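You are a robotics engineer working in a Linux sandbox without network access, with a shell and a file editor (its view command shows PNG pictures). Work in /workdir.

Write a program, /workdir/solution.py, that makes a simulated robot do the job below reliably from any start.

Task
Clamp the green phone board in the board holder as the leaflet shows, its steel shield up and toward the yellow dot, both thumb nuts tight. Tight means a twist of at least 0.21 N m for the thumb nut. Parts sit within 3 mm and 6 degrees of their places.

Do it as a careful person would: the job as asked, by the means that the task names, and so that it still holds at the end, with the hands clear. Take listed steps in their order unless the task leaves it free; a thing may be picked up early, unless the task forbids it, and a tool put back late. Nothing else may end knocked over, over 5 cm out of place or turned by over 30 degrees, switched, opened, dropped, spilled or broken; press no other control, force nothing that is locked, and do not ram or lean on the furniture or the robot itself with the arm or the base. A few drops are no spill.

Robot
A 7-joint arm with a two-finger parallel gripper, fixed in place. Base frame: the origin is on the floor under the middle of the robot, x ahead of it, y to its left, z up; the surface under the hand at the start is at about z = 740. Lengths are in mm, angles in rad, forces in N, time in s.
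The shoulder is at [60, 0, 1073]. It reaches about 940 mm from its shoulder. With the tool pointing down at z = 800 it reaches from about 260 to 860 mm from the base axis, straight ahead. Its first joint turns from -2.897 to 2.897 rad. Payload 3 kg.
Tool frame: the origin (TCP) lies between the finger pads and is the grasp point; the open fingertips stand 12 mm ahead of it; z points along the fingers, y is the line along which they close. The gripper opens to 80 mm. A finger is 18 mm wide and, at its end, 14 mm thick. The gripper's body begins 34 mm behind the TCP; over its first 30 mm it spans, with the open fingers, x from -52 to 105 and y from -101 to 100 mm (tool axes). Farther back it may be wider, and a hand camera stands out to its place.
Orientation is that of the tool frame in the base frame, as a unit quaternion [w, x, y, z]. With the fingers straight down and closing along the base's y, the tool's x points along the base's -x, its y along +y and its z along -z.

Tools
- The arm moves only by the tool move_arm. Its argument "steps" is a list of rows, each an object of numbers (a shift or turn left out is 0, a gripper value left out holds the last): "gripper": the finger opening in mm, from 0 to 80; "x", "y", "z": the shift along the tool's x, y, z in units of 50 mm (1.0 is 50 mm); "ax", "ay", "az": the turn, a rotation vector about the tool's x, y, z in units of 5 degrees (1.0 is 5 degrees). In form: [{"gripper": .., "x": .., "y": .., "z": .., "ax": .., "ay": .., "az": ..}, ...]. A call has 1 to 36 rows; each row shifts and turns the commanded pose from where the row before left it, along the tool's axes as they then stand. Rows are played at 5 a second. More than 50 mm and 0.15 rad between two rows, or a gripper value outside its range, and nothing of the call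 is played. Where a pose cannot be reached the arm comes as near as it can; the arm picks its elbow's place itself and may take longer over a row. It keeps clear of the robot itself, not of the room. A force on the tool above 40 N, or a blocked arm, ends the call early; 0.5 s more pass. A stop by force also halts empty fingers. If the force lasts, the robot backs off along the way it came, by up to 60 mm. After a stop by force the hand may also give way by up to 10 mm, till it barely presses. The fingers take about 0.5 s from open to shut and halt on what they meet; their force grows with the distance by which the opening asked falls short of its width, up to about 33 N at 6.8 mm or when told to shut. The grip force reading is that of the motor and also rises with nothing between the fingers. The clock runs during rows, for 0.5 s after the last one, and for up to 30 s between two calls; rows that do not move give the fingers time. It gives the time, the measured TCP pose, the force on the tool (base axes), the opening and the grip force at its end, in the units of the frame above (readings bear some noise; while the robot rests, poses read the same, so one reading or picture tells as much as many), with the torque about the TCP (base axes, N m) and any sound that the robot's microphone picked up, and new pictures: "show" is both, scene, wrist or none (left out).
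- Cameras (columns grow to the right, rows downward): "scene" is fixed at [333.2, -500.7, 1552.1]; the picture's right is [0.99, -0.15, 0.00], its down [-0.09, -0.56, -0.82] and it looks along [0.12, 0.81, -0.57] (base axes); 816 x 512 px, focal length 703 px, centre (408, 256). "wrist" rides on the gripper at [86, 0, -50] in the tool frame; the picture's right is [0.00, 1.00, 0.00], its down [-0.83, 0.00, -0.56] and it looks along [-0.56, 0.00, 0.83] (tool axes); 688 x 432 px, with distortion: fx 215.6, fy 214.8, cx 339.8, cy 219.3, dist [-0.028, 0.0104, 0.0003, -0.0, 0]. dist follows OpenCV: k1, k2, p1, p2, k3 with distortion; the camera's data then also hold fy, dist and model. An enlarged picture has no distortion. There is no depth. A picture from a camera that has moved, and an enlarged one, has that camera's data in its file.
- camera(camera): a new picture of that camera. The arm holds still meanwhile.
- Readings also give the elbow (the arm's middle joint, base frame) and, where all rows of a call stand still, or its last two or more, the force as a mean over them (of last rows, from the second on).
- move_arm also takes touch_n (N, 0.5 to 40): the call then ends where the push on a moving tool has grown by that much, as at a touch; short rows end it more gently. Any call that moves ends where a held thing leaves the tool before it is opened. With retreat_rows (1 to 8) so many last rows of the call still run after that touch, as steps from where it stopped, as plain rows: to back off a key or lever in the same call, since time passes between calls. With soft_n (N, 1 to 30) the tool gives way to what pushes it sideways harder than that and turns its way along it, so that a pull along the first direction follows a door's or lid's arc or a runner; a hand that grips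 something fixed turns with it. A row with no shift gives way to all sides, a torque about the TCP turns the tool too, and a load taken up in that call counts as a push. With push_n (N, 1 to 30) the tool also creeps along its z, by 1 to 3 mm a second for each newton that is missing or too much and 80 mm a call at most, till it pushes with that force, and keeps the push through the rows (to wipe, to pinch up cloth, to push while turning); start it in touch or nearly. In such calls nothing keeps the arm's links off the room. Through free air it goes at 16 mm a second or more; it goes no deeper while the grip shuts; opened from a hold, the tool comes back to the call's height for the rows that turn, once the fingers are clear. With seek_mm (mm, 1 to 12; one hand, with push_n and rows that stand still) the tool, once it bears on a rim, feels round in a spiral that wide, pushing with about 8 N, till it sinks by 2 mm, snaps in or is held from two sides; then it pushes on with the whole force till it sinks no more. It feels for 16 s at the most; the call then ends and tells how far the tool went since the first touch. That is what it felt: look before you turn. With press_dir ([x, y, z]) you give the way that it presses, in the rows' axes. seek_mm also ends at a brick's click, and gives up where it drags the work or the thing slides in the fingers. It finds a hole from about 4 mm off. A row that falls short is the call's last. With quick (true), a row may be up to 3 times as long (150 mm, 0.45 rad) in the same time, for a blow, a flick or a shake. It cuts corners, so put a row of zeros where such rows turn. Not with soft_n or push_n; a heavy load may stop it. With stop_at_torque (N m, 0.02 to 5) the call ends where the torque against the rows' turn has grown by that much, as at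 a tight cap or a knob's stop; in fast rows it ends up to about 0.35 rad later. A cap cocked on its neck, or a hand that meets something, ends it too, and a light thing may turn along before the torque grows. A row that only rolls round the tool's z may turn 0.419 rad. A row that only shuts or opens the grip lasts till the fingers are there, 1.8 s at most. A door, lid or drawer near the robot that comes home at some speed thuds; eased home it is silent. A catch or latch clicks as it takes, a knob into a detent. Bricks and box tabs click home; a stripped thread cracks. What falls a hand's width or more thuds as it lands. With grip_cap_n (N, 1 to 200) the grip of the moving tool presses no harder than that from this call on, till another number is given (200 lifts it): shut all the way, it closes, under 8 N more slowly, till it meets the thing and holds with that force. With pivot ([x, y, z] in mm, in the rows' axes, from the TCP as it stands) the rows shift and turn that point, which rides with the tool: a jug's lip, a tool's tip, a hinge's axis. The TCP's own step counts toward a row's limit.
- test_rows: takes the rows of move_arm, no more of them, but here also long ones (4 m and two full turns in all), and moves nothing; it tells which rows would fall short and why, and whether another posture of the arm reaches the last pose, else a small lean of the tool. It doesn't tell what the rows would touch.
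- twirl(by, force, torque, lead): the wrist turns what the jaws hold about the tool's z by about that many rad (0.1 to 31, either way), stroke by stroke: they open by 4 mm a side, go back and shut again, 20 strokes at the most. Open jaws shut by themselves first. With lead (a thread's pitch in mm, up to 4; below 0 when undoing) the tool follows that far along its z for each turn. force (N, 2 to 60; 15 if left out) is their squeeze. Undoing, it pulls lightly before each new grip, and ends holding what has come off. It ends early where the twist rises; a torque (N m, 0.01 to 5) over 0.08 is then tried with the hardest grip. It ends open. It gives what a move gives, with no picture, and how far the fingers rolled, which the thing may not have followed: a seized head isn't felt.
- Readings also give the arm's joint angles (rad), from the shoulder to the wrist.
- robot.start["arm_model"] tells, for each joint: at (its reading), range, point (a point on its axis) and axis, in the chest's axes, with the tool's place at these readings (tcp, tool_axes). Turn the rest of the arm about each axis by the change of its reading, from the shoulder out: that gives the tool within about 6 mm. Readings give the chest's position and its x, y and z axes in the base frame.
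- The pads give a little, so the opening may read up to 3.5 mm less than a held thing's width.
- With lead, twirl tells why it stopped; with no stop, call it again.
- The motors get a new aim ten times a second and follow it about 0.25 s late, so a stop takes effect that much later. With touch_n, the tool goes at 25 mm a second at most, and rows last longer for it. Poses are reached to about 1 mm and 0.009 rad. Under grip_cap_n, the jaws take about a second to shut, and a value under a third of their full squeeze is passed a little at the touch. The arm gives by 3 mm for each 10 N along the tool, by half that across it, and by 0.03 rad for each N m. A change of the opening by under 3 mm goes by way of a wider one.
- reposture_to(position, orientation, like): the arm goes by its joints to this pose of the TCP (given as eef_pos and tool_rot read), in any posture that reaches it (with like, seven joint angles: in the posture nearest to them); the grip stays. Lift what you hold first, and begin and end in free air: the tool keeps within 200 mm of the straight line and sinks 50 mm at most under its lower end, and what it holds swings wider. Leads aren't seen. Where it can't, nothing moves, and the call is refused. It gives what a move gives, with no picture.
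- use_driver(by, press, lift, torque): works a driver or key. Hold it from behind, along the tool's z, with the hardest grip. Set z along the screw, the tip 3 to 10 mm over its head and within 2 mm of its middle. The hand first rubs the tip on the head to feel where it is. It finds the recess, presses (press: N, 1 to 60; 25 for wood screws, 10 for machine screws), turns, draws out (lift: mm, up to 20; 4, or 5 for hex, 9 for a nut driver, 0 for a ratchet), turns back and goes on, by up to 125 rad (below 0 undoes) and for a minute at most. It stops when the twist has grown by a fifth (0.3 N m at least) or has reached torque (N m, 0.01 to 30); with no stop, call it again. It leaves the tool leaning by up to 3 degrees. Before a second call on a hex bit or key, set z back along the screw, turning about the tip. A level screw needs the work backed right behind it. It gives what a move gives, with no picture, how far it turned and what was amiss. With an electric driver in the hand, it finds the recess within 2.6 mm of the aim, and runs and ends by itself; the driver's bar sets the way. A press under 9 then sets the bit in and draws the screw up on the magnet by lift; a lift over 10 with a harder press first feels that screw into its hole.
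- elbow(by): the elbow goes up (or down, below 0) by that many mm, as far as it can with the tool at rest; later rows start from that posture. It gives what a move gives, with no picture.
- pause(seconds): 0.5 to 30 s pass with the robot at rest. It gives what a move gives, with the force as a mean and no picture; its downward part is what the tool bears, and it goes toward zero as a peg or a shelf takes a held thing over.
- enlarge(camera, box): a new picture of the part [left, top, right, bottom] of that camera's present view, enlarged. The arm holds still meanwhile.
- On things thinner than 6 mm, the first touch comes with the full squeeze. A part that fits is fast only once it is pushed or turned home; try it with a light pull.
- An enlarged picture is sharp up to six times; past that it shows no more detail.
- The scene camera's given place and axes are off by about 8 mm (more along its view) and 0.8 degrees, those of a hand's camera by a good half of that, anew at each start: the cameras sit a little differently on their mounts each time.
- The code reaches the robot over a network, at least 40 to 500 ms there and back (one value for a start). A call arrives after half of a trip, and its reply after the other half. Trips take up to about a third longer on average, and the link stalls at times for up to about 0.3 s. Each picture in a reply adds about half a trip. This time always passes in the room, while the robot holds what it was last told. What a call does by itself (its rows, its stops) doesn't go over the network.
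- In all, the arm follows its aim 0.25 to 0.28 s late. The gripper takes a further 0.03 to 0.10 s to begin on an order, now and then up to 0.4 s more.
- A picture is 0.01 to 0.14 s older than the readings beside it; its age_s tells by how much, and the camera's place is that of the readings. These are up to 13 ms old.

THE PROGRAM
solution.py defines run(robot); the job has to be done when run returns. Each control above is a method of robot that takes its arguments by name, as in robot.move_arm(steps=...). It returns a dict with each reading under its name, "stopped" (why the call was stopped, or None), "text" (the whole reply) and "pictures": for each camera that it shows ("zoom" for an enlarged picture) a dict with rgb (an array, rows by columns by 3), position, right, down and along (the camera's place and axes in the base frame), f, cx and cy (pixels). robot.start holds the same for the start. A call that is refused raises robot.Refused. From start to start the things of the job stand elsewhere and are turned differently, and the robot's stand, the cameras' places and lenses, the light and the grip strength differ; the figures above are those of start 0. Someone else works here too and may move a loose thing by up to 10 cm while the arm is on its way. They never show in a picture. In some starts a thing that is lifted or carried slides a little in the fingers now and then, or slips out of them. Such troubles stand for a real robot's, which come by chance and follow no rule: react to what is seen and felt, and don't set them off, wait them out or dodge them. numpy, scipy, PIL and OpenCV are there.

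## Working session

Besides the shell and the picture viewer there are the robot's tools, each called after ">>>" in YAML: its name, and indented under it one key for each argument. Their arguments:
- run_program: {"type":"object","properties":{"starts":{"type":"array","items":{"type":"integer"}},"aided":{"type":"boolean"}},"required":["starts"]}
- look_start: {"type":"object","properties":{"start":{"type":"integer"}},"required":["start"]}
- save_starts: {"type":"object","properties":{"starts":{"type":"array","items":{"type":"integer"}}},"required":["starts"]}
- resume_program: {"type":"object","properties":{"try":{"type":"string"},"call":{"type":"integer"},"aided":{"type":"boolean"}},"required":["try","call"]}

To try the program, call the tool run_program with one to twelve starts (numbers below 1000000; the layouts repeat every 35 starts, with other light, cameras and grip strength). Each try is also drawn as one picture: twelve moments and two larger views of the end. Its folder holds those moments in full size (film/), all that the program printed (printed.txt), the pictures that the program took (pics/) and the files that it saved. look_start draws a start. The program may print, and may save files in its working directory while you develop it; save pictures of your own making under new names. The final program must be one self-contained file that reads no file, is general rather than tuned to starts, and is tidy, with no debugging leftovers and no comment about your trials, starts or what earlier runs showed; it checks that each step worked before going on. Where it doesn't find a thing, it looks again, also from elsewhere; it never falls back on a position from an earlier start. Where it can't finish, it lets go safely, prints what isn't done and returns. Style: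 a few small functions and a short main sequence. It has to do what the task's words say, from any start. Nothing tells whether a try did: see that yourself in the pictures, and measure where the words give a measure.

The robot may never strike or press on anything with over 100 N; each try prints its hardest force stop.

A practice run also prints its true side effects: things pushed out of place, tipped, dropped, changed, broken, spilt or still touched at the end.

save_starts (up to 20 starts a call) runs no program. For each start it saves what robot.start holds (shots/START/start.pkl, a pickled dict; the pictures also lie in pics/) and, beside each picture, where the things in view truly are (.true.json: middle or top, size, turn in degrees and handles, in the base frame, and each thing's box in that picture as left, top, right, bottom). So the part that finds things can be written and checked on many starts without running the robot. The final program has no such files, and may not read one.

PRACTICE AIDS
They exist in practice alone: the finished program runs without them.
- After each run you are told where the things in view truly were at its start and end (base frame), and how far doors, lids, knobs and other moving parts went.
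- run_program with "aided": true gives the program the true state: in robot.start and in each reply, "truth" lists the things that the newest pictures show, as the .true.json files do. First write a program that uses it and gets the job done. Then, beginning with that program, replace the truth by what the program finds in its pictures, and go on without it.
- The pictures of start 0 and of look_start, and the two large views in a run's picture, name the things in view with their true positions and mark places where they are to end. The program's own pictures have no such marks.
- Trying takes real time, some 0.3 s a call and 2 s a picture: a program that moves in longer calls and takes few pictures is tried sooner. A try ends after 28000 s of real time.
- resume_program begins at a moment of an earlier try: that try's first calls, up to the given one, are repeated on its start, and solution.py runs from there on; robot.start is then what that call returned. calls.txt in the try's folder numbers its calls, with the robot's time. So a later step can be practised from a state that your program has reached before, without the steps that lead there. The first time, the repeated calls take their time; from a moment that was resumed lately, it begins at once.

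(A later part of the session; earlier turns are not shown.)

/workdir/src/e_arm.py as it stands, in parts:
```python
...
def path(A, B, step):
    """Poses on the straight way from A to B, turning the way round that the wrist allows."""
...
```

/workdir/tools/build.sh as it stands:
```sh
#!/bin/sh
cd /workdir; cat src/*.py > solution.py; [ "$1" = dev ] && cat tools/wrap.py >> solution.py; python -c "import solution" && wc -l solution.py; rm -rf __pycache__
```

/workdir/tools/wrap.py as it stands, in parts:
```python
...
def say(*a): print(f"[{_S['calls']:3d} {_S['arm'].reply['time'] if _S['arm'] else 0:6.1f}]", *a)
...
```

>>> run_program:
  starts: [2,3,4,5,6,7,8,9,11,12,13,18]

```text
start 2: the program ran to its end; ended at 31 s after 17 calls; force stops 0; side effects: none; picture: runs/011_start2/film.png
truly, at the start (base frame, mm): jaw block middle [593.0, 645.0, 749.0], turned 57.0 degrees; clamp bar middle [555.0, 342.0, 744.0], turned 70.0 degrees; jaw block middle [734.0, 332.0, 749.0], turned -47.0 degrees; clamp bar middle [587.0, 261.0, 744.0], turned -47.0 degrees; green phone board middle [474.0, 407.0, 755.0], turned -48.0 degrees; thumb nut middle [548.0, 484.0, 747.0], turned 28.0 degrees; thumb nut middle [693.0, 391.0, 747.0], turned 174.0 degrees
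truly, at the end (base frame, mm): jaw block middle [593.0, 645.0, 749.0], turned 57.0 degrees; clamp bar middle [555.0, 342.0, 744.0], turned 70.0 degrees; jaw block middle [734.0, 332.0, 749.0], turned -47.0 degrees; clamp bar middle [587.0, 261.0, 744.0], turned -47.0 degrees; green phone board middle [474.0, 407.0, 755.0], turned -48.0 degrees; thumb nut middle [548.0, 484.0, 747.0], turned 28.0 degrees; thumb nut middle [693.0, 391.0, 747.0], turned 174.0 degrees; board holder leaflet middle [829.0, 672.0, 873.0], turned -41.0 degrees
Traceback (most recent call last):
  File "solution.py", line 1021, in run
    try: _run(_Robot(robot))
         ~~~~^^^^^^^^^^^^^^^
  File "solution.py", line 947, in run
    bench = Bench(arm)
  File "solution.py", line 975, in new
    if after: after(r, *a, **k)
              ~~~~~^^^^^^^^^^^^
  File "solution.py", line 982, in <lambda>
    _wrap(Bench, '__init__', lambda r, b, arm: (_S.update(bench=b), say('base', p6(b.base), 'mount', p6(arm.mount), 'leaflet', rel(b.leaflet.T))))
                                                                    ~~~^^^^^^^^^^^^^^^^^^^^^^^^^^^^^^^^^^^^^^^^^^^^^^^^^^^^^^^^^^^^^^^^^^^^^^^^^
  File "solution.py", line 969, in say
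    def say(*a): print(f"[{_S['calls']:3d} {_S['arm'].reply['time'] if _S['arm'] else 0:6.1f}]", *a)
                 ~~~~~^^^^^^^^^^^^^^^^^^^^^^^^^^^^^^^^^^^^^^^^^^^^^^^^^^^^^^^^^^^^^^^^^^^^^^^^^^^^^^
  File "solution.py", line 968, in print
    elif 'TWIST' in a: _print(*a[:5])
         ^^^^^^^^^^^^
ValueError: The truth value of an array with more than one element is ambiguous. Use a.any() or a.all()

[ 17   30.4] cpu 4

start 3: the program ran to its end; ended at 30 s after 17 calls; force stops 0; side effects: none; picture: runs/011_start3/film.png
truly, at the start (base frame, mm): jaw block middle [568.0, 522.0, 749.0], turned 3.0 degrees; clamp bar middle [597.0, 172.0, 744.0], turned 155.0 degrees; jaw block middle [787.0, 154.0, 749.0], turned -13.0 degrees; clamp bar middle [670.0, 255.0, 744.0], turned 100.0 degrees; green phone board middle [468.0, 297.0, 755.0], turned -38.0 degrees; thumb nut middle [695.0, 422.0, 747.0], turned -125.0 degrees; thumb nut middle [309.0, 422.0, 747.0], turned 105.0 degrees
truly, at the end (base frame, mm): jaw block middle [568.0, 522.0, 749.0], turned 3.0 degrees; clamp bar middle [597.0, 172.0, 744.0], turned 155.0 degrees; jaw block middle [787.0, 154.0, 749.0], turned -13.0 degrees; clamp bar middle [670.0, 255.0, 744.0], turned 100.0 degrees; green phone board middle [468.0, 297.0, 755.0], turned -38.0 degrees; thumb nut middle [695.0, 422.0, 747.0], turned -125.0 degrees; thumb nut middle [309.0, 422.0, 747.0], turned 105.0 degrees; board holder leaflet middle [791.0, 552.0, 873.0], turned -39.0 degrees
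Traceback (most recent call last):
  File "solution.py", line 1021, in run
    try: _run(_Robot(robot))
         ~~~~^^^^^^^^^^^^^^^
  File "solution.py", line 947, in run
    bench = Bench(arm)
  File "solution.py", line 975, in new
    if after: after(r, *a, **k)
              ~~~~~^^^^^^^^^^^^
  File "solution.py", line 982, in <lambda>
    _wrap(Bench, '__init__', lambda r, b, arm: (_S.update(bench=b), say('base', p6(b.base), 'mount', p6(arm.mount), 'leaflet', rel(b.leaflet.T))))
                                                                    ~~~^^^^^^^^^^^^^^^^^^^^^^^^^^^^^^^^^^^^^^^^^^^^^^^^^^^^^^^^^^^^^^^^^^^^^^^^^
  File "solution.py", line 969, in say
    def say(*a): print(f"[{_S['calls']:3d} {_S['arm'].reply['time'] if _S['arm'] else 0:6.1f}]", *a)
                 ~~~~~^^^^^^^^^^^^^^^^^^^^^^^^^^^^^^^^^^^^^^^^^^^^^^^^^^^^^^^^^^^^^^^^^^^^^^^^^^^^^^
  File "solution.py", line 968, in print
    elif 'TWIST' in a: _print(*a[:5])
         ^^^^^^^^^^^^
ValueError: The truth value of an array with more than one element is ambiguous. Use a.any() or a.all()

[ 17   29.4] cpu 4

start 4: the program ran to its end; ended at 37 s after 17 calls; force stops 0; side effects: none; picture: runs/011_start4/film.png
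truly, at the start (base frame, mm): jaw block middle [323.0, 469.0, 749.0], turned 55.0 degrees; clamp bar middle [218.0, 457.0, 744.0], turned 71.0 degrees; jaw block middle [599.0, 163.0, 749.0], turned 38.0 degrees; clamp bar middle [612.0, 480.0, 744.0], turned -103.0 degrees; green phone board middle [455.0, 281.0, 750.0], turned -37.0 degrees; thumb nut middle [519.0, 562.0, 747.0], turned -43.0 degrees; thumb nut middle [553.0, 231.0, 747.0], turned 161.0 degrees
truly, at the end (base frame, mm): jaw block middle [323.0, 469.0, 749.0], turned 55.0 degrees; clamp bar middle [218.0, 457.0, 744.0], turned 71.0 degrees; jaw block middle [599.0, 163.0, 749.0], turned 38.0 degrees; clamp bar middle [612.0, 480.0, 744.0], turned -103.0 degrees; green phone board middle [455.0, 281.0, 750.0], turned -37.0 degrees; thumb nut middle [519.0, 562.0, 747.0], turned -43.0 degrees; thumb nut middle [553.0, 231.0, 747.0], turned 161.0 degrees; board holder leaflet middle [745.0, 576.0, 873.0], turned -50.0 degrees
Traceback (most recent call last):
  File "solution.py", line 1021, in run
    try: _run(_Robot(robot))
         ~~~~^^^^^^^^^^^^^^^
  File "solution.py", line 947, in run
    bench = Bench(arm)
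  File "solution.py", line 975, in new
    if after: after(r, *a, **k)
              ~~~~~^^^^^^^^^^^^
  File "solution.py", line 982, in <lambda>
    _wrap(Bench, '__init__', lambda r, b, arm: (_S.update(bench=b), say('base', p6(b.base), 'mount', p6(arm.mount), 'leaflet', rel(b.leaflet.T))))
                                                                    ~~~^^^^^^^^^^^^^^^^^^^^^^^^^^^^^^^^^^^^^^^^^^^^^^^^^^^^^^^^^^^^^^^^^^^^^^^^^
  File "solution.py", line 969, in say
    def say(*a): print(f"[{_S['calls']:3d} {_S['arm'].reply['time'] if _S['arm'] else 0:6.1f}]", *a)
                 ~~~~~^^^^^^^^^^^^^^^^^^^^^^^^^^^^^^^^^^^^^^^^^^^^^^^^^^^^^^^^^^^^^^^^^^^^^^^^^^^^^^
  File "solution.py", line 968, in print
    elif 'TWIST' in a: _print(*a[:5])
         ^^^^^^^^^^^^
ValueError: The truth value of an array with more than one element is ambiguous. Use a.any() or a.all()

[ 17   34.9] cpu 4

start 5: the program ran to its end; ended at 31 s after 17 calls; force stops 0; side effects: none; picture: runs/011_start5/film.png
truly, at the start (base frame, mm): jaw block middle [499.0, 696.0, 749.0], turned 132.0 degrees; clamp bar middle [302.0, 574.0, 744.0], turned 65.0 degrees; jaw block middle [604.0, 399.0, 749.0], turned -114.0 degrees; clamp bar middle [500.0, 318.0, 744.0], turned 15.0 degrees; green phone board middle [449.0, 417.0, 750.0], turned -55.0 degrees; thumb nut middle [383.0, 668.0, 747.0], turned -58.0 degrees; thumb nut middle [268.0, 669.0, 747.0], turned -159.0 degrees
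truly, at the end (base frame, mm): jaw block middle [499.0, 696.0, 749.0], turned 132.0 degrees; clamp bar middle [302.0, 574.0, 744.0], turned 65.0 degrees; jaw block middle [604.0, 399.0, 749.0], turned -114.0 degrees; clamp bar middle [500.0, 318.0, 744.0], turned 15.0 degrees; green phone board middle [449.0, 417.0, 750.0], turned -55.0 degrees; thumb nut middle [383.0, 668.0, 747.0], turned -58.0 degrees; thumb nut middle [268.0, 669.0, 747.0], turned -159.0 degrees; board holder leaflet middle [710.0, 741.0, 873.0], turned -42.0 degrees
Traceback (most recent call last):
  File "solution.py", line 1021, in run
    try: _run(_Robot(robot))
         ~~~~^^^^^^^^^^^^^^^
  File "solution.py", line 947, in run
    bench = Bench(arm)
  File "solution.py", line 975, in new
    if after: after(r, *a, **k)
              ~~~~~^^^^^^^^^^^^
  File "solution.py", line 982, in <lambda>
    _wrap(Bench, '__init__', lambda r, b, arm: (_S.update(bench=b), say('base', p6(b.base), 'mount', p6(arm.mount), 'leaflet', rel(b.leaflet.T))))
                                                                    ~~~^^^^^^^^^^^^^^^^^^^^^^^^^^^^^^^^^^^^^^^^^^^^^^^^^^^^^^^^^^^^^^^^^^^^^^^^^
  File "solution.py", line 969, in say
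    def say(*a): print(f"[{_S['calls']:3d} {_S['arm'].reply['time'] if _S['arm'] else 0:6.1f}]", *a)
                 ~~~~~^^^^^^^^^^^^^^^^^^^^^^^^^^^^^^^^^^^^^^^^^^^^^^^^^^^^^^^^^^^^^^^^^^^^^^^^^^^^^^
  File "solution.py", line 968, in print
    elif 'TWIST' in a: _print(*a[:5])
         ^^^^^^^^^^^^
ValueError: The truth value of an array with more than one element is ambiguous. Use a.any() or a.all()

[ 17   29.9] cpu 4

start 6: the program ran to its end; ended at 34 s after 17 calls; force stops 0; side effects: none; picture: runs/011_start6/film.png
truly, at the start (base frame, mm): jaw block middle [624.0, 559.0, 749.0], turned 75.0 degrees; clamp bar middle [454.0, 437.0, 744.0], turned -33.0 degrees; jaw block middle [784.0, 310.0, 749.0], turned -145.0 degrees; clamp bar middle [668.0, 257.0, 744.0], turned -76.0 degrees; green phone board middle [557.0, 314.0, 755.0], turned -64.0 degrees; thumb nut middle [521.0, 560.0, 747.0], turned 163.0 degrees; thumb nut middle [790.0, 219.0, 747.0], turned 174.0 degrees
truly, at the end (base frame, mm): jaw block middle [624.0, 559.0, 749.0], turned 75.0 degrees; clamp bar middle [454.0, 437.0, 744.0], turned -33.0 degrees; jaw block middle [784.0, 310.0, 749.0], turned -145.0 degrees; clamp bar middle [668.0, 257.0, 744.0], turned -76.0 degrees; green phone board middle [557.0, 314.0, 755.0], turned -64.0 degrees; thumb nut middle [521.0, 560.0, 747.0], turned 163.0 degrees; thumb nut middle [790.0, 219.0, 747.0], turned 174.0 degrees; board holder leaflet middle [830.0, 595.0, 873.0], turned -40.0 degrees
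Traceback (most recent call last):
  File "solution.py", line 1021, in run
    try: _run(_Robot(robot))
         ~~~~^^^^^^^^^^^^^^^
  File "solution.py", line 947, in run
    bench = Bench(arm)
  File "solution.py", line 975, in new
    if after: after(r, *a, **k)
              ~~~~~^^^^^^^^^^^^
  File "solution.py", line 982, in <lambda>
    _wrap(Bench, '__init__', lambda r, b, arm: (_S.update(bench=b), say('base', p6(b.base), 'mount', p6(arm.mount), 'leaflet', rel(b.leaflet.T))))
                                                                    ~~~^^^^^^^^^^^^^^^^^^^^^^^^^^^^^^^^^^^^^^^^^^^^^^^^^^^^^^^^^^^^^^^^^^^^^^^^^
  File "solution.py", line 969, in say
    def say(*a): print(f"[{_S['calls']:3d} {_S['arm'].reply['time'] if _S['arm'] else 0:6.1f}]", *a)
                 ~~~~~^^^^^^^^^^^^^^^^^^^^^^^^^^^^^^^^^^^^^^^^^^^^^^^^^^^^^^^^^^^^^^^^^^^^^^^^^^^^^^
  File "solution.py", line 968, in print
    elif 'TWIST' in a: _print(*a[:5])
         ^^^^^^^^^^^^
ValueError: The truth value of an array with more than one element is ambiguous. Use a.any() or a.all()

[ 17   33.1] cpu 4

start 7: the program ran to its end; ended at 35 s after 17 calls; force stops 0; side effects: none; picture: runs/011_start7/film.png
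truly, at the start (base frame, mm): jaw block middle [416.0, 692.0, 749.0], turned 99.0 degrees; clamp bar middle [309.0, 567.0, 744.0], turned -175.0 degrees; jaw block middle [518.0, 321.0, 749.0], turned 139.0 degrees; clamp bar middle [682.0, 448.0, 744.0], turned 162.0 degrees; green phone board middle [450.0, 444.0, 752.0], turned -33.0 degrees; thumb nut middle [267.0, 525.0, 747.0], turned -114.0 degrees; thumb nut middle [567.0, 561.0, 747.0], turned -125.0 degrees
truly, at the end (base frame, mm): jaw block middle [416.0, 692.0, 749.0], turned 99.0 degrees; clamp bar middle [309.0, 567.0, 744.0], turned -175.0 degrees; jaw block middle [518.0, 321.0, 749.0], turned 139.0 degrees; clamp bar middle [682.0, 448.0, 744.0], turned 162.0 degrees; green phone board middle [450.0, 444.0, 752.0], turned -33.0 degrees; thumb nut middle [267.0, 525.0, 747.0], turned -114.0 degrees; thumb nut middle [567.0, 561.0, 747.0], turned -125.0 degrees; board holder leaflet middle [698.0, 756.0, 873.0], turned -36.0 degrees
Traceback (most recent call last):
  File "solution.py", line 1021, in run
    try: _run(_Robot(robot))
         ~~~~^^^^^^^^^^^^^^^
  File "solution.py", line 947, in run
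    bench = Bench(arm)
  File "solution.py", line 975, in new
    if after: after(r, *a, **k)
              ~~~~~^^^^^^^^^^^^
  File "solution.py", line 982, in <lambda>
    _wrap(Bench, '__init__', lambda r, b, arm: (_S.update(bench=b), say('base', p6(b.base), 'mount', p6(arm.mount), 'leaflet', rel(b.leaflet.T))))
                                                                    ~~~^^^^^^^^^^^^^^^^^^^^^^^^^^^^^^^^^^^^^^^^^^^^^^^^^^^^^^^^^^^^^^^^^^^^^^^^^
  File "solution.py", line 969, in say
    def say(*a): print(f"[{_S['calls']:3d} {_S['arm'].reply['time'] if _S['arm'] else 0:6.1f}]", *a)
                 ~~~~~^^^^^^^^^^^^^^^^^^^^^^^^^^^^^^^^^^^^^^^^^^^^^^^^^^^^^^^^^^^^^^^^^^^^^^^^^^^^^^
  File "solution.py", line 968, in print
    elif 'TWIST' in a: _print(*a[:5])
         ^^^^^^^^^^^^
ValueError: The truth value of an array with more than one element is ambiguous. Use a.any() or a.all()

[ 17   33.4] cpu 4

start 8: the program ran to its end; ended at 30 s after 17 calls; force stops 0; side effects: none; picture: runs/011_start8/film.png
truly, at the start (base frame, mm): jaw block middle [714.0, 364.0, 749.0], turned -101.0 degrees; clamp bar middle [350.0, 528.0, 744.0], turned -101.0 degrees; jaw block middle [606.0, 149.0, 749.0], turned 112.0 degrees; clamp bar middle [483.0, 534.0, 744.0], turned -99.0 degrees; green phone board middle [491.0, 255.0, 751.0], turned -38.0 degrees; thumb nut middle [525.0, 367.0, 747.0], turned -56.0 degrees; thumb nut middle [356.0, 427.0, 747.0], turned 122.0 degrees
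truly, at the end (base frame, mm): jaw block middle [714.0, 364.0, 749.0], turned -101.0 degrees; clamp bar middle [350.0, 528.0, 744.0], turned -101.0 degrees; jaw block middle [606.0, 149.0, 749.0], turned 112.0 degrees; clamp bar middle [483.0, 534.0, 744.0], turned -99.0 degrees; green phone board middle [491.0, 255.0, 751.0], turned -38.0 degrees; thumb nut middle [525.0, 367.0, 747.0], turned -56.0 degrees; thumb nut middle [356.0, 427.0, 747.0], turned 122.0 degrees; board holder leaflet middle [748.0, 600.0, 873.0], turned -40.0 degrees
Traceback (most recent call last):
  File "solution.py", line 1021, in run
    try: _run(_Robot(robot))
         ~~~~^^^^^^^^^^^^^^^
  File "solution.py", line 947, in run
    bench = Bench(arm)
  File "solution.py", line 975, in new
    if after: after(r, *a, **k)
              ~~~~~^^^^^^^^^^^^
  File "solution.py", line 982, in <lambda>
    _wrap(Bench, '__init__', lambda r, b, arm: (_S.update(bench=b), say('base', p6(b.base), 'mount', p6(arm.mount), 'leaflet', rel(b.leaflet.T))))
                                                                    ~~~^^^^^^^^^^^^^^^^^^^^^^^^^^^^^^^^^^^^^^^^^^^^^^^^^^^^^^^^^^^^^^^^^^^^^^^^^
  File "solution.py", line 969, in say
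    def say(*a): print(f"[{_S['calls']:3d} {_S['arm'].reply['time'] if _S['arm'] else 0:6.1f}]", *a)
                 ~~~~~^^^^^^^^^^^^^^^^^^^^^^^^^^^^^^^^^^^^^^^^^^^^^^^^^^^^^^^^^^^^^^^^^^^^^^^^^^^^^^
  File "solution.py", line 968, in print
    elif 'TWIST' in a: _print(*a[:5])
         ^^^^^^^^^^^^
ValueError: The truth value of an array with more than one element is ambiguous. Use a.any() or a.all()

[ 17   29.5] cpu 3

start 9: the program ran to its end; ended at 31 s after 17 calls; force stops 0; side effects: none; picture: runs/011_start9/film.png
truly, at the start (base frame, mm): jaw block middle [378.0, 704.0, 749.0], turned 88.0 degrees; clamp bar middle [521.0, 725.0, 744.0], turned -76.0 degrees; jaw block middle [599.0, 313.0, 749.0], turned -49.0 degrees; clamp bar middle [503.0, 340.0, 744.0], turned 135.0 degrees; green phone board middle [427.0, 483.0, 755.0], turned -39.0 degrees; thumb nut middle [533.0, 480.0, 747.0], turned -19.0 degrees; thumb nut middle [291.0, 548.0, 747.0], turned -156.0 degrees
truly, at the end (base frame, mm): jaw block middle [378.0, 704.0, 749.0], turned 88.0 degrees; clamp bar middle [521.0, 725.0, 744.0], turned -76.0 degrees; jaw block middle [599.0, 313.0, 749.0], turned -49.0 degrees; clamp bar middle [503.0, 340.0, 744.0], turned 135.0 degrees; green phone board middle [427.0, 483.0, 755.0], turned -39.0 degrees; thumb nut middle [533.0, 480.0, 747.0], turned -19.0 degrees; thumb nut middle [291.0, 548.0, 747.0], turned -156.0 degrees; board holder leaflet middle [771.0, 728.0, 873.0], turned -35.0 degrees
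Traceback (most recent call last):
  File "solution.py", line 1021, in run
    try: _run(_Robot(robot))
         ~~~~^^^^^^^^^^^^^^^
  File "solution.py", line 947, in run
    bench = Bench(arm)
  File "solution.py", line 975, in new
    if after: after(r, *a, **k)
              ~~~~~^^^^^^^^^^^^
  File "solution.py", line 982, in <lambda>
    _wrap(Bench, '__init__', lambda r, b, arm: (_S.update(bench=b), say('base', p6(b.base), 'mount', p6(arm.mount), 'leaflet', rel(b.leaflet.T))))
                                                                    ~~~^^^^^^^^^^^^^^^^^^^^^^^^^^^^^^^^^^^^^^^^^^^^^^^^^^^^^^^^^^^^^^^^^^^^^^^^^
  File "solution.py", line 969, in say
    def say(*a): print(f"[{_S['calls']:3d} {_S['arm'].reply['time'] if _S['arm'] else 0:6.1f}]", *a)
                 ~~~~~^^^^^^^^^^^^^^^^^^^^^^^^^^^^^^^^^^^^^^^^^^^^^^^^^^^^^^^^^^^^^^^^^^^^^^^^^^^^^^
  File "solution.py", line 968, in print
    elif 'TWIST' in a: _print(*a[:5])
         ^^^^^^^^^^^^
ValueError: The truth value of an array with more than one element is ambiguous. Use a.any() or a.all()

[ 17   29.6] cpu 4

start 11: the program ran to its end; ended at 32 s after 17 calls; force stops 0; side effects: none; picture: runs/011_start11/film.png
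truly, at the start (base frame, mm): jaw block middle [431.0, 618.0, 749.0], turned 159.0 degrees; clamp bar middle [571.0, 563.0, 744.0], turned -28.0 degrees; jaw block middle [754.0, 335.0, 749.0], turned -27.0 degrees; clamp bar middle [415.0, 454.0, 744.0], turned 177.0 degrees; green phone board middle [369.0, 390.0, 751.0], turned -42.0 degrees; thumb nut middle [343.0, 528.0, 747.0], turned -96.0 degrees; thumb nut middle [275.0, 495.0, 747.0], turned -102.0 degrees
truly, at the end (base frame, mm): jaw block middle [431.0, 618.0, 749.0], turned 159.0 degrees; clamp bar middle [571.0, 563.0, 744.0], turned -28.0 degrees; jaw block middle [754.0, 335.0, 749.0], turned -27.0 degrees; clamp bar middle [415.0, 454.0, 744.0], turned 177.0 degrees; green phone board middle [369.0, 390.0, 751.0], turned -42.0 degrees; thumb nut middle [343.0, 528.0, 747.0], turned -96.0 degrees; thumb nut middle [275.0, 495.0, 747.0], turned -102.0 degrees; board holder leaflet middle [730.0, 645.0, 873.0], turned -39.0 degrees
Traceback (most recent call last):
  File "solution.py", line 1021, in run
    try: _run(_Robot(robot))
         ~~~~^^^^^^^^^^^^^^^
  File "solution.py", line 947, in run
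    bench = Bench(arm)
  File "solution.py", line 975, in new
    if after: after(r, *a, **k)
              ~~~~~^^^^^^^^^^^^
  File "solution.py", line 982, in <lambda>
    _wrap(Bench, '__init__', lambda r, b, arm: (_S.update(bench=b), say('base', p6(b.base), 'mount', p6(arm.mount), 'leaflet', rel(b.leaflet.T))))
                                                                    ~~~^^^^^^^^^^^^^^^^^^^^^^^^^^^^^^^^^^^^^^^^^^^^^^^^^^^^^^^^^^^^^^^^^^^^^^^^^
  File "solution.py", line 969, in say
    def say(*a): print(f"[{_S['calls']:3d} {_S['arm'].reply['time'] if _S['arm'] else 0:6.1f}]", *a)
                 ~~~~~^^^^^^^^^^^^^^^^^^^^^^^^^^^^^^^^^^^^^^^^^^^^^^^^^^^^^^^^^^^^^^^^^^^^^^^^^^^^^^
  File "solution.py", line 968, in print
    elif 'TWIST' in a: _print(*a[:5])
         ^^^^^^^^^^^^
ValueError: The truth value of an array with more than one element is ambiguous. Use a.any() or a.all()

[ 17   30.7] cpu 4

start 12: the program ran to its end; ended at 38 s after 17 calls; force stops 0; side effects: none; picture: runs/011_start12/film.png
truly, at the start (base frame, mm): jaw block middle [427.0, 690.0, 749.0], turned 63.0 degrees; clamp bar middle [200.0, 675.0, 744.0], turned 148.0 degrees; jaw block middle [561.0, 534.0, 749.0], turned -36.0 degrees; clamp bar middle [447.0, 286.0, 744.0], turned 155.0 degrees; green phone board middle [274.0, 474.0, 755.0], turned -33.0 degrees; thumb nut middle [203.0, 548.0, 747.0], turned -59.0 degrees; thumb nut middle [325.0, 555.0, 747.0], turned -94.0 degrees
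truly, at the end (base frame, mm): jaw block middle [427.0, 690.0, 749.0], turned 63.0 degrees; clamp bar middle [200.0, 675.0, 744.0], turned 148.0 degrees; jaw block middle [561.0, 534.0, 749.0], turned -36.0 degrees; clamp bar middle [447.0, 286.0, 744.0], turned 155.0 degrees; green phone board middle [274.0, 474.0, 755.0], turned -33.0 degrees; thumb nut middle [203.0, 548.0, 747.0], turned -59.0 degrees; thumb nut middle [325.0, 555.0, 747.0], turned -94.0 degrees; board holder leaflet middle [581.0, 760.0, 873.0], turned -43.0 degrees
Traceback (most recent call last):
  File "solution.py", line 1021, in run
    try: _run(_Robot(robot))
         ~~~~^^^^^^^^^^^^^^^
  File "solution.py", line 947, in run
    bench = Bench(arm)
  File "solution.py", line 975, in new
    if after: after(r, *a, **k)
              ~~~~~^^^^^^^^^^^^
  File "solution.py", line 982, in <lambda>
    _wrap(Bench, '__init__', lambda r, b, arm: (_S.update(bench=b), say('base', p6(b.base), 'mount', p6(arm.mount), 'leaflet', rel(b.leaflet.T))))
                                                                    ~~~^^^^^^^^^^^^^^^^^^^^^^^^^^^^^^^^^^^^^^^^^^^^^^^^^^^^^^^^^^^^^^^^^^^^^^^^^
  File "solution.py", line 969, in say
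    def say(*a): print(f"[{_S['calls']:3d} {_S['arm'].reply['time'] if _S['arm'] else 0:6.1f}]", *a)
                 ~~~~~^^^^^^^^^^^^^^^^^^^^^^^^^^^^^^^^^^^^^^^^^^^^^^^^^^^^^^^^^^^^^^^^^^^^^^^^^^^^^^
  File "solution.py", line 968, in print
    elif 'TWIST' in a: _print(*a[:5])
         ^^^^^^^^^^^^
ValueError: The truth value of an array with more than one element is ambiguous. Use a.any() or a.all()

[ 17   35.9] cpu 4

start 13: the program ran to its end; ended at 35 s after 17 calls; force stops 0; side effects: none; picture: runs/011_start13/film.png
truly, at the start (base frame, mm): jaw block middle [470.0, 744.0, 749.0], turned -62.0 degrees; clamp bar middle [399.0, 546.0, 744.0], turned -23.0 degrees; jaw block middle [671.0, 323.0, 749.0], turned -60.0 degrees; clamp bar middle [431.0, 362.0, 744.0], turned 125.0 degrees; green phone board middle [516.0, 430.0, 751.0], turned -44.0 degrees; thumb nut middle [312.0, 563.0, 747.0], turned 126.0 degrees; thumb nut middle [678.0, 464.0, 747.0], turned -53.0 degrees
truly, at the end (base frame, mm): jaw block middle [470.0, 744.0, 749.0], turned -62.0 degrees; clamp bar middle [399.0, 546.0, 744.0], turned -23.0 degrees; jaw block middle [671.0, 323.0, 749.0], turned -60.0 degrees; clamp bar middle [431.0, 362.0, 744.0], turned 125.0 degrees; green phone board middle [516.0, 430.0, 751.0], turned -44.0 degrees; thumb nut middle [312.0, 563.0, 747.0], turned 126.0 degrees; thumb nut middle [678.0, 464.0, 747.0], turned -53.0 degrees; board holder leaflet middle [773.0, 735.0, 873.0], turned -36.0 degrees
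Traceback (most recent call last):
  File "solution.py", line 1021, in run
    try: _run(_Robot(robot))
         ~~~~^^^^^^^^^^^^^^^
  File "solution.py", line 947, in run
    bench = Bench(arm)
  File "solution.py", line 975, in new
    if after: after(r, *a, **k)
              ~~~~~^^^^^^^^^^^^
  File "solution.py", line 982, in <lambda>
    _wrap(Bench, '__init__', lambda r, b, arm: (_S.update(bench=b), say('base', p6(b.base), 'mount', p6(arm.mount), 'leaflet', rel(b.leaflet.T))))
                                                                    ~~~^^^^^^^^^^^^^^^^^^^^^^^^^^^^^^^^^^^^^^^^^^^^^^^^^^^^^^^^^^^^^^^^^^^^^^^^^
  File "solution.py", line 969, in say
    def say(*a): print(f"[{_S['calls']:3d} {_S['arm'].reply['time'] if _S['arm'] else 0:6.1f}]", *a)
                 ~~~~~^^^^^^^^^^^^^^^^^^^^^^^^^^^^^^^^^^^^^^^^^^^^^^^^^^^^^^^^^^^^^^^^^^^^^^^^^^^^^^
  File "solution.py", line 968, in print
    elif 'TWIST' in a: _print(*a[:5])
         ^^^^^^^^^^^^
ValueError: The truth value of an array with more than one element is ambiguous. Use a.any() or a.all()

[ 17   33.9] cpu 4

start 18: the program ran to its end; ended at 36 s after 17 calls; force stops 0; side effects: none; picture: runs/011_start18/film.png
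truly, at the start (base frame, mm): jaw block middle [458.0, 491.0, 749.0], turned 53.0 degrees; clamp bar middle [555.0, 575.0, 744.0], turned 133.0 degrees; jaw block middle [709.0, 386.0, 749.0], turned 158.0 degrees; clamp bar middle [554.0, 398.0, 744.0], turned -15.0 degrees; green phone board middle [418.0, 363.0, 752.0], turned -48.0 degrees; thumb nut middle [389.0, 608.0, 747.0], turned -180.0 degrees; thumb nut middle [289.0, 509.0, 747.0], turned 4.0 degrees
truly, at the end (base frame, mm): jaw block middle [458.0, 491.0, 749.0], turned 53.0 degrees; clamp bar middle [555.0, 575.0, 744.0], turned 133.0 degrees; jaw block middle [709.0, 386.0, 749.0], turned 158.0 degrees; clamp bar middle [554.0, 398.0, 744.0], turned -15.0 degrees; green phone board middle [418.0, 363.0, 752.0], turned -48.0 degrees; thumb nut middle [389.0, 608.0, 747.0], turned -180.0 degrees; thumb nut middle [289.0, 509.0, 747.0], turned 4.0 degrees; board holder leaflet middle [774.0, 646.0, 873.0], turned -47.0 degrees
Traceback (most recent call last):
  File "solution.py", line 1021, in run
    try: _run(_Robot(robot))
         ~~~~^^^^^^^^^^^^^^^
  File "solution.py", line 947, in run
    bench = Bench(arm)
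  File "solution.py", line 975, in new
    if after: after(r, *a, **k)
              ~~~~~^^^^^^^^^^^^
  File "solution.py", line 982, in <lambda>
    _wrap(Bench, '__init__', lambda r, b, arm: (_S.update(bench=b), say('base', p6(b.base), 'mount', p6(arm.mount), 'leaflet', rel(b.leaflet.T))))
                                                                    ~~~^^^^^^^^^^^^^^^^^^^^^^^^^^^^^^^^^^^^^^^^^^^^^^^^^^^^^^^^^^^^^^^^^^^^^^^^^
  File "solution.py", line 969, in say
    def say(*a): print(f"[{_S['calls']:3d} {_S['arm'].reply['time'] if _S['arm'] else 0:6.1f}]", *a)
                 ~~~~~^^^^^^^^^^^^^^^^^^^^^^^^^^^^^^^^^^^^^^^^^^^^^^^^^^^^^^^^^^^^^^^^^^^^^^^^^^^^^^
  File "solution.py", line 968, in print
    elif 'TWIST' in a: _print(*a[:5])
         ^^^^^^^^^^^^
ValueError: The truth value of an array with more than one element is ambiguous. Use a.any() or a.all()

[ 17   35.0] cpu 3
```

```bash
cd /workdir && sed -i "s/    elif 'TWIST' in a: _print(\*a\[:5\])/    elif 'TWIST' in ' '.join(map(str, a)): _print(*a[:5])/" tools/wrap.py && tools/build.sh dev && cd /tmp && python -c "
import sys; sys.path.insert(0,'/workdir'); import solution as s, numpy as np
s.say('base', np.zeros(3)); s.say('TWIST', 1,2,3,4)"; rm -rf /workdir/__pycache__
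```

```text
1024 solution.py
[  0    0.0] TWIST 1 2 3
```

>>> run_program:
  starts: [2,3,4,5,6,7,8,9,11,12,13,18]

```text
start 2: the program ran to its end; ended at 496 s after 242 calls; force stops 0; side effects: none; picture: runs/012_start2/film.png
truly, at the start (base frame, mm): jaw block middle [593.0, 645.0, 749.0], turned 57.0 degrees; clamp bar middle [555.0, 342.0, 744.0], turned 70.0 degrees; jaw block middle [734.0, 332.0, 749.0], turned -47.0 degrees; clamp bar middle [587.0, 261.0, 744.0], turned -47.0 degrees; green phone board middle [474.0, 407.0, 755.0], turned -48.0 degrees; thumb nut middle [548.0, 484.0, 747.0], turned 28.0 degrees; thumb nut middle [693.0, 391.0, 747.0], turned 174.0 degrees
truly, at the end (base frame, mm): jaw block middle [545.0, 573.0, 761.0], turned 136.0 degrees; clamp bar middle [538.0, 565.0, 778.0], turned 139.0 degrees; jaw block middle [644.0, 474.0, 761.0], turned -46.0 degrees; clamp bar middle [644.0, 474.0, 770.0], turned -45.0 degrees; green phone board middle [595.0, 524.0, 767.0], turned -45.0 degrees; thumb nut middle [548.0, 484.0, 747.0], turned 28.0 degrees; thumb nut middle [693.0, 391.0, 747.0], turned 174.0 degrees; board holder leaflet middle [829.0, 672.0, 873.0], turned -41.0 degrees
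Starting over: the arm did not get to its pose (None)
Starting over: the hand cannot get at the clamp bar
Starting over: the hand cannot get at the clamp bar
Starting over: the hand cannot get at the clamp bar
Starting over: the hand cannot get at the clamp bar
Starting over: the hand cannot get at the clamp bar
Starting over: the hand cannot get at the clamp bar
Starting over: the hand cannot get at the clamp bar
Not done: a clamp bar is not in its place
[242  495.6] cpu 237

start 3: the program ran to its end; ended at 308 s after 208 calls; force stops 0; side effects: none; picture: runs/012_start3/film.png
truly, at the start (base frame, mm): jaw block middle [568.0, 522.0, 749.0], turned 3.0 degrees; clamp bar middle [597.0, 172.0, 744.0], turned 155.0 degrees; jaw block middle [787.0, 154.0, 749.0], turned -13.0 degrees; clamp bar middle [670.0, 255.0, 744.0], turned 100.0 degrees; green phone board middle [468.0, 297.0, 755.0], turned -38.0 degrees; thumb nut middle [695.0, 422.0, 747.0], turned -125.0 degrees; thumb nut middle [309.0, 422.0, 747.0], turned 105.0 degrees
truly, at the end (base frame, mm): jaw block middle [545.0, 431.0, 760.0], turned 135.0 degrees; clamp bar middle [597.0, 172.0, 744.0], turned 155.0 degrees; jaw block middle [644.0, 332.0, 761.0], turned -45.0 degrees; clamp bar middle [670.0, 255.0, 744.0], turned 100.0 degrees; green phone board middle [468.0, 297.0, 755.0], turned -38.0 degrees; thumb nut middle [695.0, 422.0, 747.0], turned -125.0 degrees; thumb nut middle [309.0, 422.0, 747.0], turned 105.0 degrees; board holder leaflet middle [791.0, 552.0, 873.0], turned -39.0 degrees
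[ 70   90.5]   STOPPED move_arm stopped in row 14: the held thing left the tool; the commanded pose is now the measured one
Starting over: the arm did not get to its pose (stopped in row 14: the held thing left the tool; the commanded pose is now the measured one)
[113  161.2]  ASIDE
Starting over: the jaw block has shifted in the fingers
Starting over: the hand cannot get at the jaw block
Starting over: the hand cannot get at the jaw block
Starting over: the hand cannot get at the jaw block
Starting over: the hand cannot get at the jaw block
Starting over: the hand cannot get at the jaw block
Not done: a jaw block is not in its place
[208  308.3] cpu 102

start 4: the program ran to its end; ended at 817 s after 290 calls; force stops 0; side effects: none; picture: runs/012_start4/film.png
truly, at the start (base frame, mm): jaw block middle [323.0, 469.0, 749.0], turned 55.0 degrees; clamp bar middle [218.0, 457.0, 744.0], turned 71.0 degrees; jaw block middle [599.0, 163.0, 749.0], turned 38.0 degrees; clamp bar middle [612.0, 480.0, 744.0], turned -103.0 degrees; green phone board middle [455.0, 281.0, 750.0], turned -37.0 degrees; thumb nut middle [519.0, 562.0, 747.0], turned -43.0 degrees; thumb nut middle [553.0, 231.0, 747.0], turned 161.0 degrees
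truly, at the end (base frame, mm): jaw block middle [573.0, 403.0, 761.0], turned -46.0 degrees; clamp bar middle [474.0, 502.0, 770.0], turned 135.0 degrees; jaw block middle [474.0, 503.0, 761.0], turned 135.0 degrees; clamp bar middle [573.0, 402.0, 770.0], turned -44.0 degrees; green phone board middle [524.0, 453.0, 767.0], turned -45.0 degrees; thumb nut middle [574.0, 402.0, 780.0], turned -125.0 degrees; thumb nut middle [472.0, 503.0, 780.0], turned 177.0 degrees; board holder leaflet middle [745.0, 576.0, 873.0], turned -50.0 degrees
[220  549.4] TWIST 0.36 ff 40.1
[284  805.5] TWIST 0.35 ff 40.4
[290  816.9] cpu 49

start 5: the program ran to its end; ended at 772 s after 372 calls; force stops 0; side effects: none; picture: runs/012_start5/film.png
truly, at the start (base frame, mm): jaw block middle [499.0, 696.0, 749.0], turned 132.0 degrees; clamp bar middle [302.0, 574.0, 744.0], turned 65.0 degrees; jaw block middle [604.0, 399.0, 749.0], turned -114.0 degrees; clamp bar middle [500.0, 318.0, 744.0], turned 15.0 degrees; green phone board middle [449.0, 417.0, 750.0], turned -55.0 degrees; thumb nut middle [383.0, 668.0, 747.0], turned -58.0 degrees; thumb nut middle [268.0, 669.0, 747.0], turned -159.0 degrees
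truly, at the end (base frame, mm): jaw block middle [438.0, 608.0, 761.0], turned 135.0 degrees; clamp bar middle [538.0, 509.0, 770.0], turned -45.0 degrees; jaw block middle [538.0, 509.0, 761.0], turned -45.0 degrees; clamp bar middle [438.0, 607.0, 770.0], turned 135.0 degrees; green phone board middle [489.0, 558.0, 767.0], turned -45.0 degrees; thumb nut middle [437.0, 609.0, 780.0], turned -93.0 degrees; thumb nut middle [539.0, 508.0, 780.0], turned -9.0 degrees; board holder leaflet middle [710.0, 741.0, 873.0], turned -42.0 degrees
[258  485.0] TWIST 0.305 ff 25.6
[366  760.9] TWIST 0.282 ff 25.3
[372  772.0] cpu 45

start 6: the program ran to its end; ended at 674 s after 241 calls; force stops 0; side effects: none; picture: runs/012_start6/film.png
truly, at the start (base frame, mm): jaw block middle [624.0, 559.0, 749.0], turned 75.0 degrees; clamp bar middle [454.0, 437.0, 744.0], turned -33.0 degrees; jaw block middle [784.0, 310.0, 749.0], turned -145.0 degrees; clamp bar middle [668.0, 257.0, 744.0], turned -76.0 degrees; green phone board middle [557.0, 314.0, 755.0], turned -64.0 degrees; thumb nut middle [521.0, 560.0, 747.0], turned 163.0 degrees; thumb nut middle [790.0, 219.0, 747.0], turned 174.0 degrees
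truly, at the end (base frame, mm): jaw block middle [580.0, 467.0, 761.0], turned 135.0 degrees; clamp bar middle [679.0, 367.0, 770.0], turned -45.0 degrees; jaw block middle [679.0, 368.0, 761.0], turned -45.0 degrees; clamp bar middle [580.0, 466.0, 770.0], turned 135.0 degrees; green phone board middle [630.0, 418.0, 767.0], turned -45.0 degrees; thumb nut middle [521.0, 560.0, 747.0], turned 163.0 degrees; thumb nut middle [790.0, 219.0, 747.0], turned 174.0 degrees; board holder leaflet middle [830.0, 595.0, 873.0], turned -40.0 degrees
Starting over: the clamp bar is not seen where it should be
Starting over: the clamp bar is not seen where it should be
Starting over: the hand cannot get at the clamp bar
Starting over: the hand cannot get at the clamp bar
Starting over: the hand cannot get at the clamp bar
Starting over: the hand cannot get at the clamp bar
Starting over: the hand cannot get at the clamp bar
Starting over: the hand cannot get at the clamp bar
Starting over: the hand cannot get at the clamp bar
Starting over: the hand cannot get at the clamp bar
Starting over: the hand cannot get at the clamp bar
Starting over: the hand cannot get at the clamp bar
Not done: a clamp bar is not in its place
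[241  673.7] cpu 431

start 7: the program ran to its end; ended at 820 s after 322 calls; force stops 0; side effects: none; picture: runs/012_start7/film.png
truly, at the start (base frame, mm): jaw block middle [416.0, 692.0, 749.0], turned 99.0 degrees; clamp bar middle [309.0, 567.0, 744.0], turned -175.0 degrees; jaw block middle [518.0, 321.0, 749.0], turned 139.0 degrees; clamp bar middle [682.0, 448.0, 744.0], turned 162.0 degrees; green phone board middle [450.0, 444.0, 752.0], turned -33.0 degrees; thumb nut middle [267.0, 525.0, 747.0], turned -114.0 degrees; thumb nut middle [567.0, 561.0, 747.0], turned -125.0 degrees
truly, at the end (base frame, mm): jaw block middle [538.0, 509.0, 761.0], turned -45.0 degrees; clamp bar middle [309.0, 567.0, 744.0], turned -175.0 degrees; jaw block middle [438.0, 607.0, 761.0], turned 135.0 degrees; clamp bar middle [682.0, 448.0, 744.0], turned 162.0 degrees; green phone board middle [467.0, 485.0, 742.0], turned -46.0 degrees; thumb nut middle [267.0, 525.0, 747.0], turned -114.0 degrees; thumb nut middle [567.0, 561.0, 747.0], turned -125.0 degrees
Starting over: the phone board did not come along
[110  225.9]  ASIDE
Starting over: there is no room to put the phone board down
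[144  327.8]  ASIDE
Starting over: there is no room to put the phone board down
[181  433.6]  ASIDE
Starting over: there is no room to put the phone board down
Starting over: the phone board did not come along
Starting over: no loose phone board is to be seen
Starting over: no loose phone board is to be seen
Starting over: no loose phone board is to be seen
Not done: a phone board is not in its place
[322  819.5] cpu 463

start 8: the program ran to its end; ended at 768 s after 347 calls; force stops 0; side effects: none; picture: runs/012_start8/film.png
truly, at the start (base frame, mm): jaw block middle [714.0, 364.0, 749.0], turned -101.0 degrees; clamp bar middle [350.0, 528.0, 744.0], turned -101.0 degrees; jaw block middle [606.0, 149.0, 749.0], turned 112.0 degrees; clamp bar middle [483.0, 534.0, 744.0], turned -99.0 degrees; green phone board middle [491.0, 255.0, 751.0], turned -38.0 degrees; thumb nut middle [525.0, 367.0, 747.0], turned -56.0 degrees; thumb nut middle [356.0, 427.0, 747.0], turned 122.0 degrees
truly, at the end (base frame, mm): jaw block middle [609.0, 368.0, 761.0], turned -45.0 degrees; clamp bar middle [608.0, 368.0, 770.0], turned -45.0 degrees; jaw block middle [509.0, 467.0, 761.0], turned 135.0 degrees; clamp bar middle [509.0, 466.0, 770.0], turned 135.0 degrees; green phone board middle [560.0, 417.0, 767.0], turned -45.0 degrees; thumb nut middle [610.0, 366.0, 780.0], turned -44.0 degrees; thumb nut middle [508.0, 468.0, 780.0], turned 93.0 degrees; board holder leaflet middle [748.0, 600.0, 873.0], turned -40.0 degrees
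[150  225.1]  ASIDE
[272  524.9] TWIST 0.312 ff 24.9
[341  758.3] TWIST 0.312 ff 28.8
[347  767.7] cpu 58

start 9: the program ran to its end; ended at 790 s after 339 calls; force stops 1, the hardest at 40 N; side effects: none; picture: runs/012_start9/film.png
truly, at the start (base frame, mm): jaw block middle [378.0, 704.0, 749.0], turned 88.0 degrees; clamp bar middle [521.0, 725.0, 744.0], turned -76.0 degrees; jaw block middle [599.0, 313.0, 749.0], turned -49.0 degrees; clamp bar middle [503.0, 340.0, 744.0], turned 135.0 degrees; green phone board middle [427.0, 483.0, 755.0], turned -39.0 degrees; thumb nut middle [533.0, 480.0, 747.0], turned -19.0 degrees; thumb nut middle [291.0, 548.0, 747.0], turned -156.0 degrees
truly, at the end (base frame, mm): jaw block middle [474.0, 643.0, 761.0], turned 136.0 degrees; clamp bar middle [573.0, 545.0, 770.0], turned -47.0 degrees; jaw block middle [573.0, 545.0, 761.0], turned -45.0 degrees; clamp bar middle [474.0, 643.0, 770.0], turned 135.0 degrees; green phone board middle [524.0, 594.0, 767.0], turned -45.0 degrees; thumb nut middle [574.0, 543.0, 780.0], turned 23.0 degrees; thumb nut middle [472.0, 645.0, 780.0], turned 174.0 degrees; board holder leaflet middle [771.0, 728.0, 873.0], turned -35.0 degrees
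Starting over: the clamp bar is not seen where it should be
[159  237.7]   STOPPED move_arm stopped in row 7: the held thing left the tool; the commanded pose is now the measured one
Starting over: the clamp bar has shifted in the fingers
[183  287.8]   STOPPED move_arm stopped in row 1: the force on the tool passed its limit at 40 N (the readings are from after the stop); the commanded pose is now the measured one
[248  524.4] TWIST 0.318 ff 43.1
[333  781.6] TWIST 0.422 ff 43.3
[339  790.2] cpu 51

start 11: the program ran to its end; ended at 764 s after 361 calls; force stops 0; side effects: none; picture: runs/012_start11/film.png
truly, at the start (base frame, mm): jaw block middle [431.0, 618.0, 749.0], turned 159.0 degrees; clamp bar middle [571.0, 563.0, 744.0], turned -28.0 degrees; jaw block middle [754.0, 335.0, 749.0], turned -27.0 degrees; clamp bar middle [415.0, 454.0, 744.0], turned 177.0 degrees; green phone board middle [369.0, 390.0, 751.0], turned -42.0 degrees; thumb nut middle [343.0, 528.0, 747.0], turned -96.0 degrees; thumb nut middle [275.0, 495.0, 747.0], turned -102.0 degrees
truly, at the end (base frame, mm): jaw block middle [474.0, 502.0, 761.0], turned 135.0 degrees; clamp bar middle [573.0, 402.0, 770.0], turned -44.0 degrees; jaw block middle [573.0, 403.0, 761.0], turned -45.0 degrees; clamp bar middle [474.0, 502.0, 770.0], turned 135.0 degrees; green phone board middle [524.0, 452.0, 767.0], turned -45.0 degrees; thumb nut middle [472.0, 503.0, 780.0], turned -132.0 degrees; thumb nut middle [574.0, 402.0, 780.0], turned -134.0 degrees; board holder leaflet middle [730.0, 645.0, 873.0], turned -39.0 degrees
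[266  502.0] TWIST 0.265 ff 27.1
[355  754.8] TWIST 0.342 ff 27.9
[361  764.0] cpu 54

start 12: the program ran to its end; ended at 860 s after 330 calls; force stops 0; side effects: none; picture: runs/012_start12/film.png
truly, at the start (base frame, mm): jaw block middle [427.0, 690.0, 749.0], turned 63.0 degrees; clamp bar middle [200.0, 675.0, 744.0], turned 148.0 degrees; jaw block middle [561.0, 534.0, 749.0], turned -36.0 degrees; clamp bar middle [447.0, 286.0, 744.0], turned 155.0 degrees; green phone board middle [274.0, 474.0, 755.0], turned -33.0 degrees; thumb nut middle [203.0, 548.0, 747.0], turned -59.0 degrees; thumb nut middle [325.0, 555.0, 747.0], turned -94.0 degrees
truly, at the end (base frame, mm): jaw block middle [332.0, 643.0, 761.0], turned 135.0 degrees; clamp bar middle [333.0, 643.0, 770.0], turned 135.0 degrees; jaw block middle [432.0, 544.0, 761.0], turned -45.0 degrees; clamp bar middle [432.0, 544.0, 770.0], turned -45.0 degrees; green phone board middle [382.0, 593.0, 767.0], turned -45.0 degrees; thumb nut middle [331.0, 645.0, 780.0], turned -91.0 degrees; thumb nut middle [433.0, 543.0, 780.0], turned -64.0 degrees; board holder leaflet middle [581.0, 760.0, 873.0], turned -43.0 degrees
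[254  583.2] TWIST 0.455 ff 44.5
[324  846.9] TWIST 0.312 ff 45.2
[330  859.6] cpu 41

start 13: the program ran to its end; ended at 1032 s after 455 calls; force stops 0; side effects: none; picture: runs/012_start13/film.png
truly, at the start (base frame, mm): jaw block middle [470.0, 744.0, 749.0], turned -62.0 degrees; clamp bar middle [399.0, 546.0, 744.0], turned -23.0 degrees; jaw block middle [671.0, 323.0, 749.0], turned -60.0 degrees; clamp bar middle [431.0, 362.0, 744.0], turned 125.0 degrees; green phone board middle [516.0, 430.0, 751.0], turned -44.0 degrees; thumb nut middle [312.0, 563.0, 747.0], turned 126.0 degrees; thumb nut middle [678.0, 464.0, 747.0], turned -53.0 degrees
truly, at the end (base frame, mm): jaw block middle [509.0, 608.0, 761.0], turned 135.0 degrees; clamp bar middle [608.0, 509.0, 770.0], turned -45.0 degrees; jaw block middle [608.0, 510.0, 761.0], turned -45.0 degrees; clamp bar middle [509.0, 608.0, 770.0], turned 135.0 degrees; green phone board middle [559.0, 560.0, 767.0], turned -45.0 degrees; thumb nut middle [610.0, 508.0, 780.0], turned 93.0 degrees; thumb nut middle [508.0, 609.0, 780.0], turned -90.0 degrees; board holder leaflet middle [773.0, 735.0, 873.0], turned -36.0 degrees
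[ 70  112.5]  ASIDE
Starting over: the clamp bar did not come along
[295  600.5] TWIST 0.29 ff 23.9
[395  879.9] TWIST 0.225 ff 24.3
[449 1020.5] TWIST 0.31 ff 24.8
[455 1032.0] cpu 56

start 18: the program ran to its end; ended at 234 s after 142 calls; force stops 0; side effects: none; picture: runs/012_start18/film.png
truly, at the start (base frame, mm): jaw block middle [458.0, 491.0, 749.0], turned 53.0 degrees; clamp bar middle [555.0, 575.0, 744.0], turned 133.0 degrees; jaw block middle [709.0, 386.0, 749.0], turned 158.0 degrees; clamp bar middle [554.0, 398.0, 744.0], turned -15.0 degrees; green phone board middle [418.0, 363.0, 752.0], turned -48.0 degrees; thumb nut middle [389.0, 608.0, 747.0], turned -180.0 degrees; thumb nut middle [289.0, 509.0, 747.0], turned 4.0 degrees
truly, at the end (base frame, mm): jaw block middle [572.0, 474.0, 761.0], turned -45.0 degrees; clamp bar middle [555.0, 575.0, 744.0], turned 133.0 degrees; jaw block middle [474.0, 572.0, 761.0], turned 135.0 degrees; clamp bar middle [554.0, 398.0, 744.0], turned -15.0 degrees; green phone board middle [418.0, 363.0, 752.0], turned -48.0 degrees; thumb nut middle [389.0, 608.0, 747.0], turned -180.0 degrees; thumb nut middle [289.0, 509.0, 747.0], turned 4.0 degrees; board holder leaflet middle [774.0, 646.0, 873.0], turned -47.0 degrees
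Starting over: the hand cannot get at the phone board
Starting over: the hand cannot get at the phone board
Starting over: the hand cannot get at the phone board
Starting over: the hand cannot get at the phone board
Starting over: the hand cannot get at the phone board
Starting over: the hand cannot get at the phone board
Starting over: the hand cannot get at the phone board
Starting over: the hand cannot get at the phone board
Not done: a phone board is not in its place
[142  234.2] cpu 69
```

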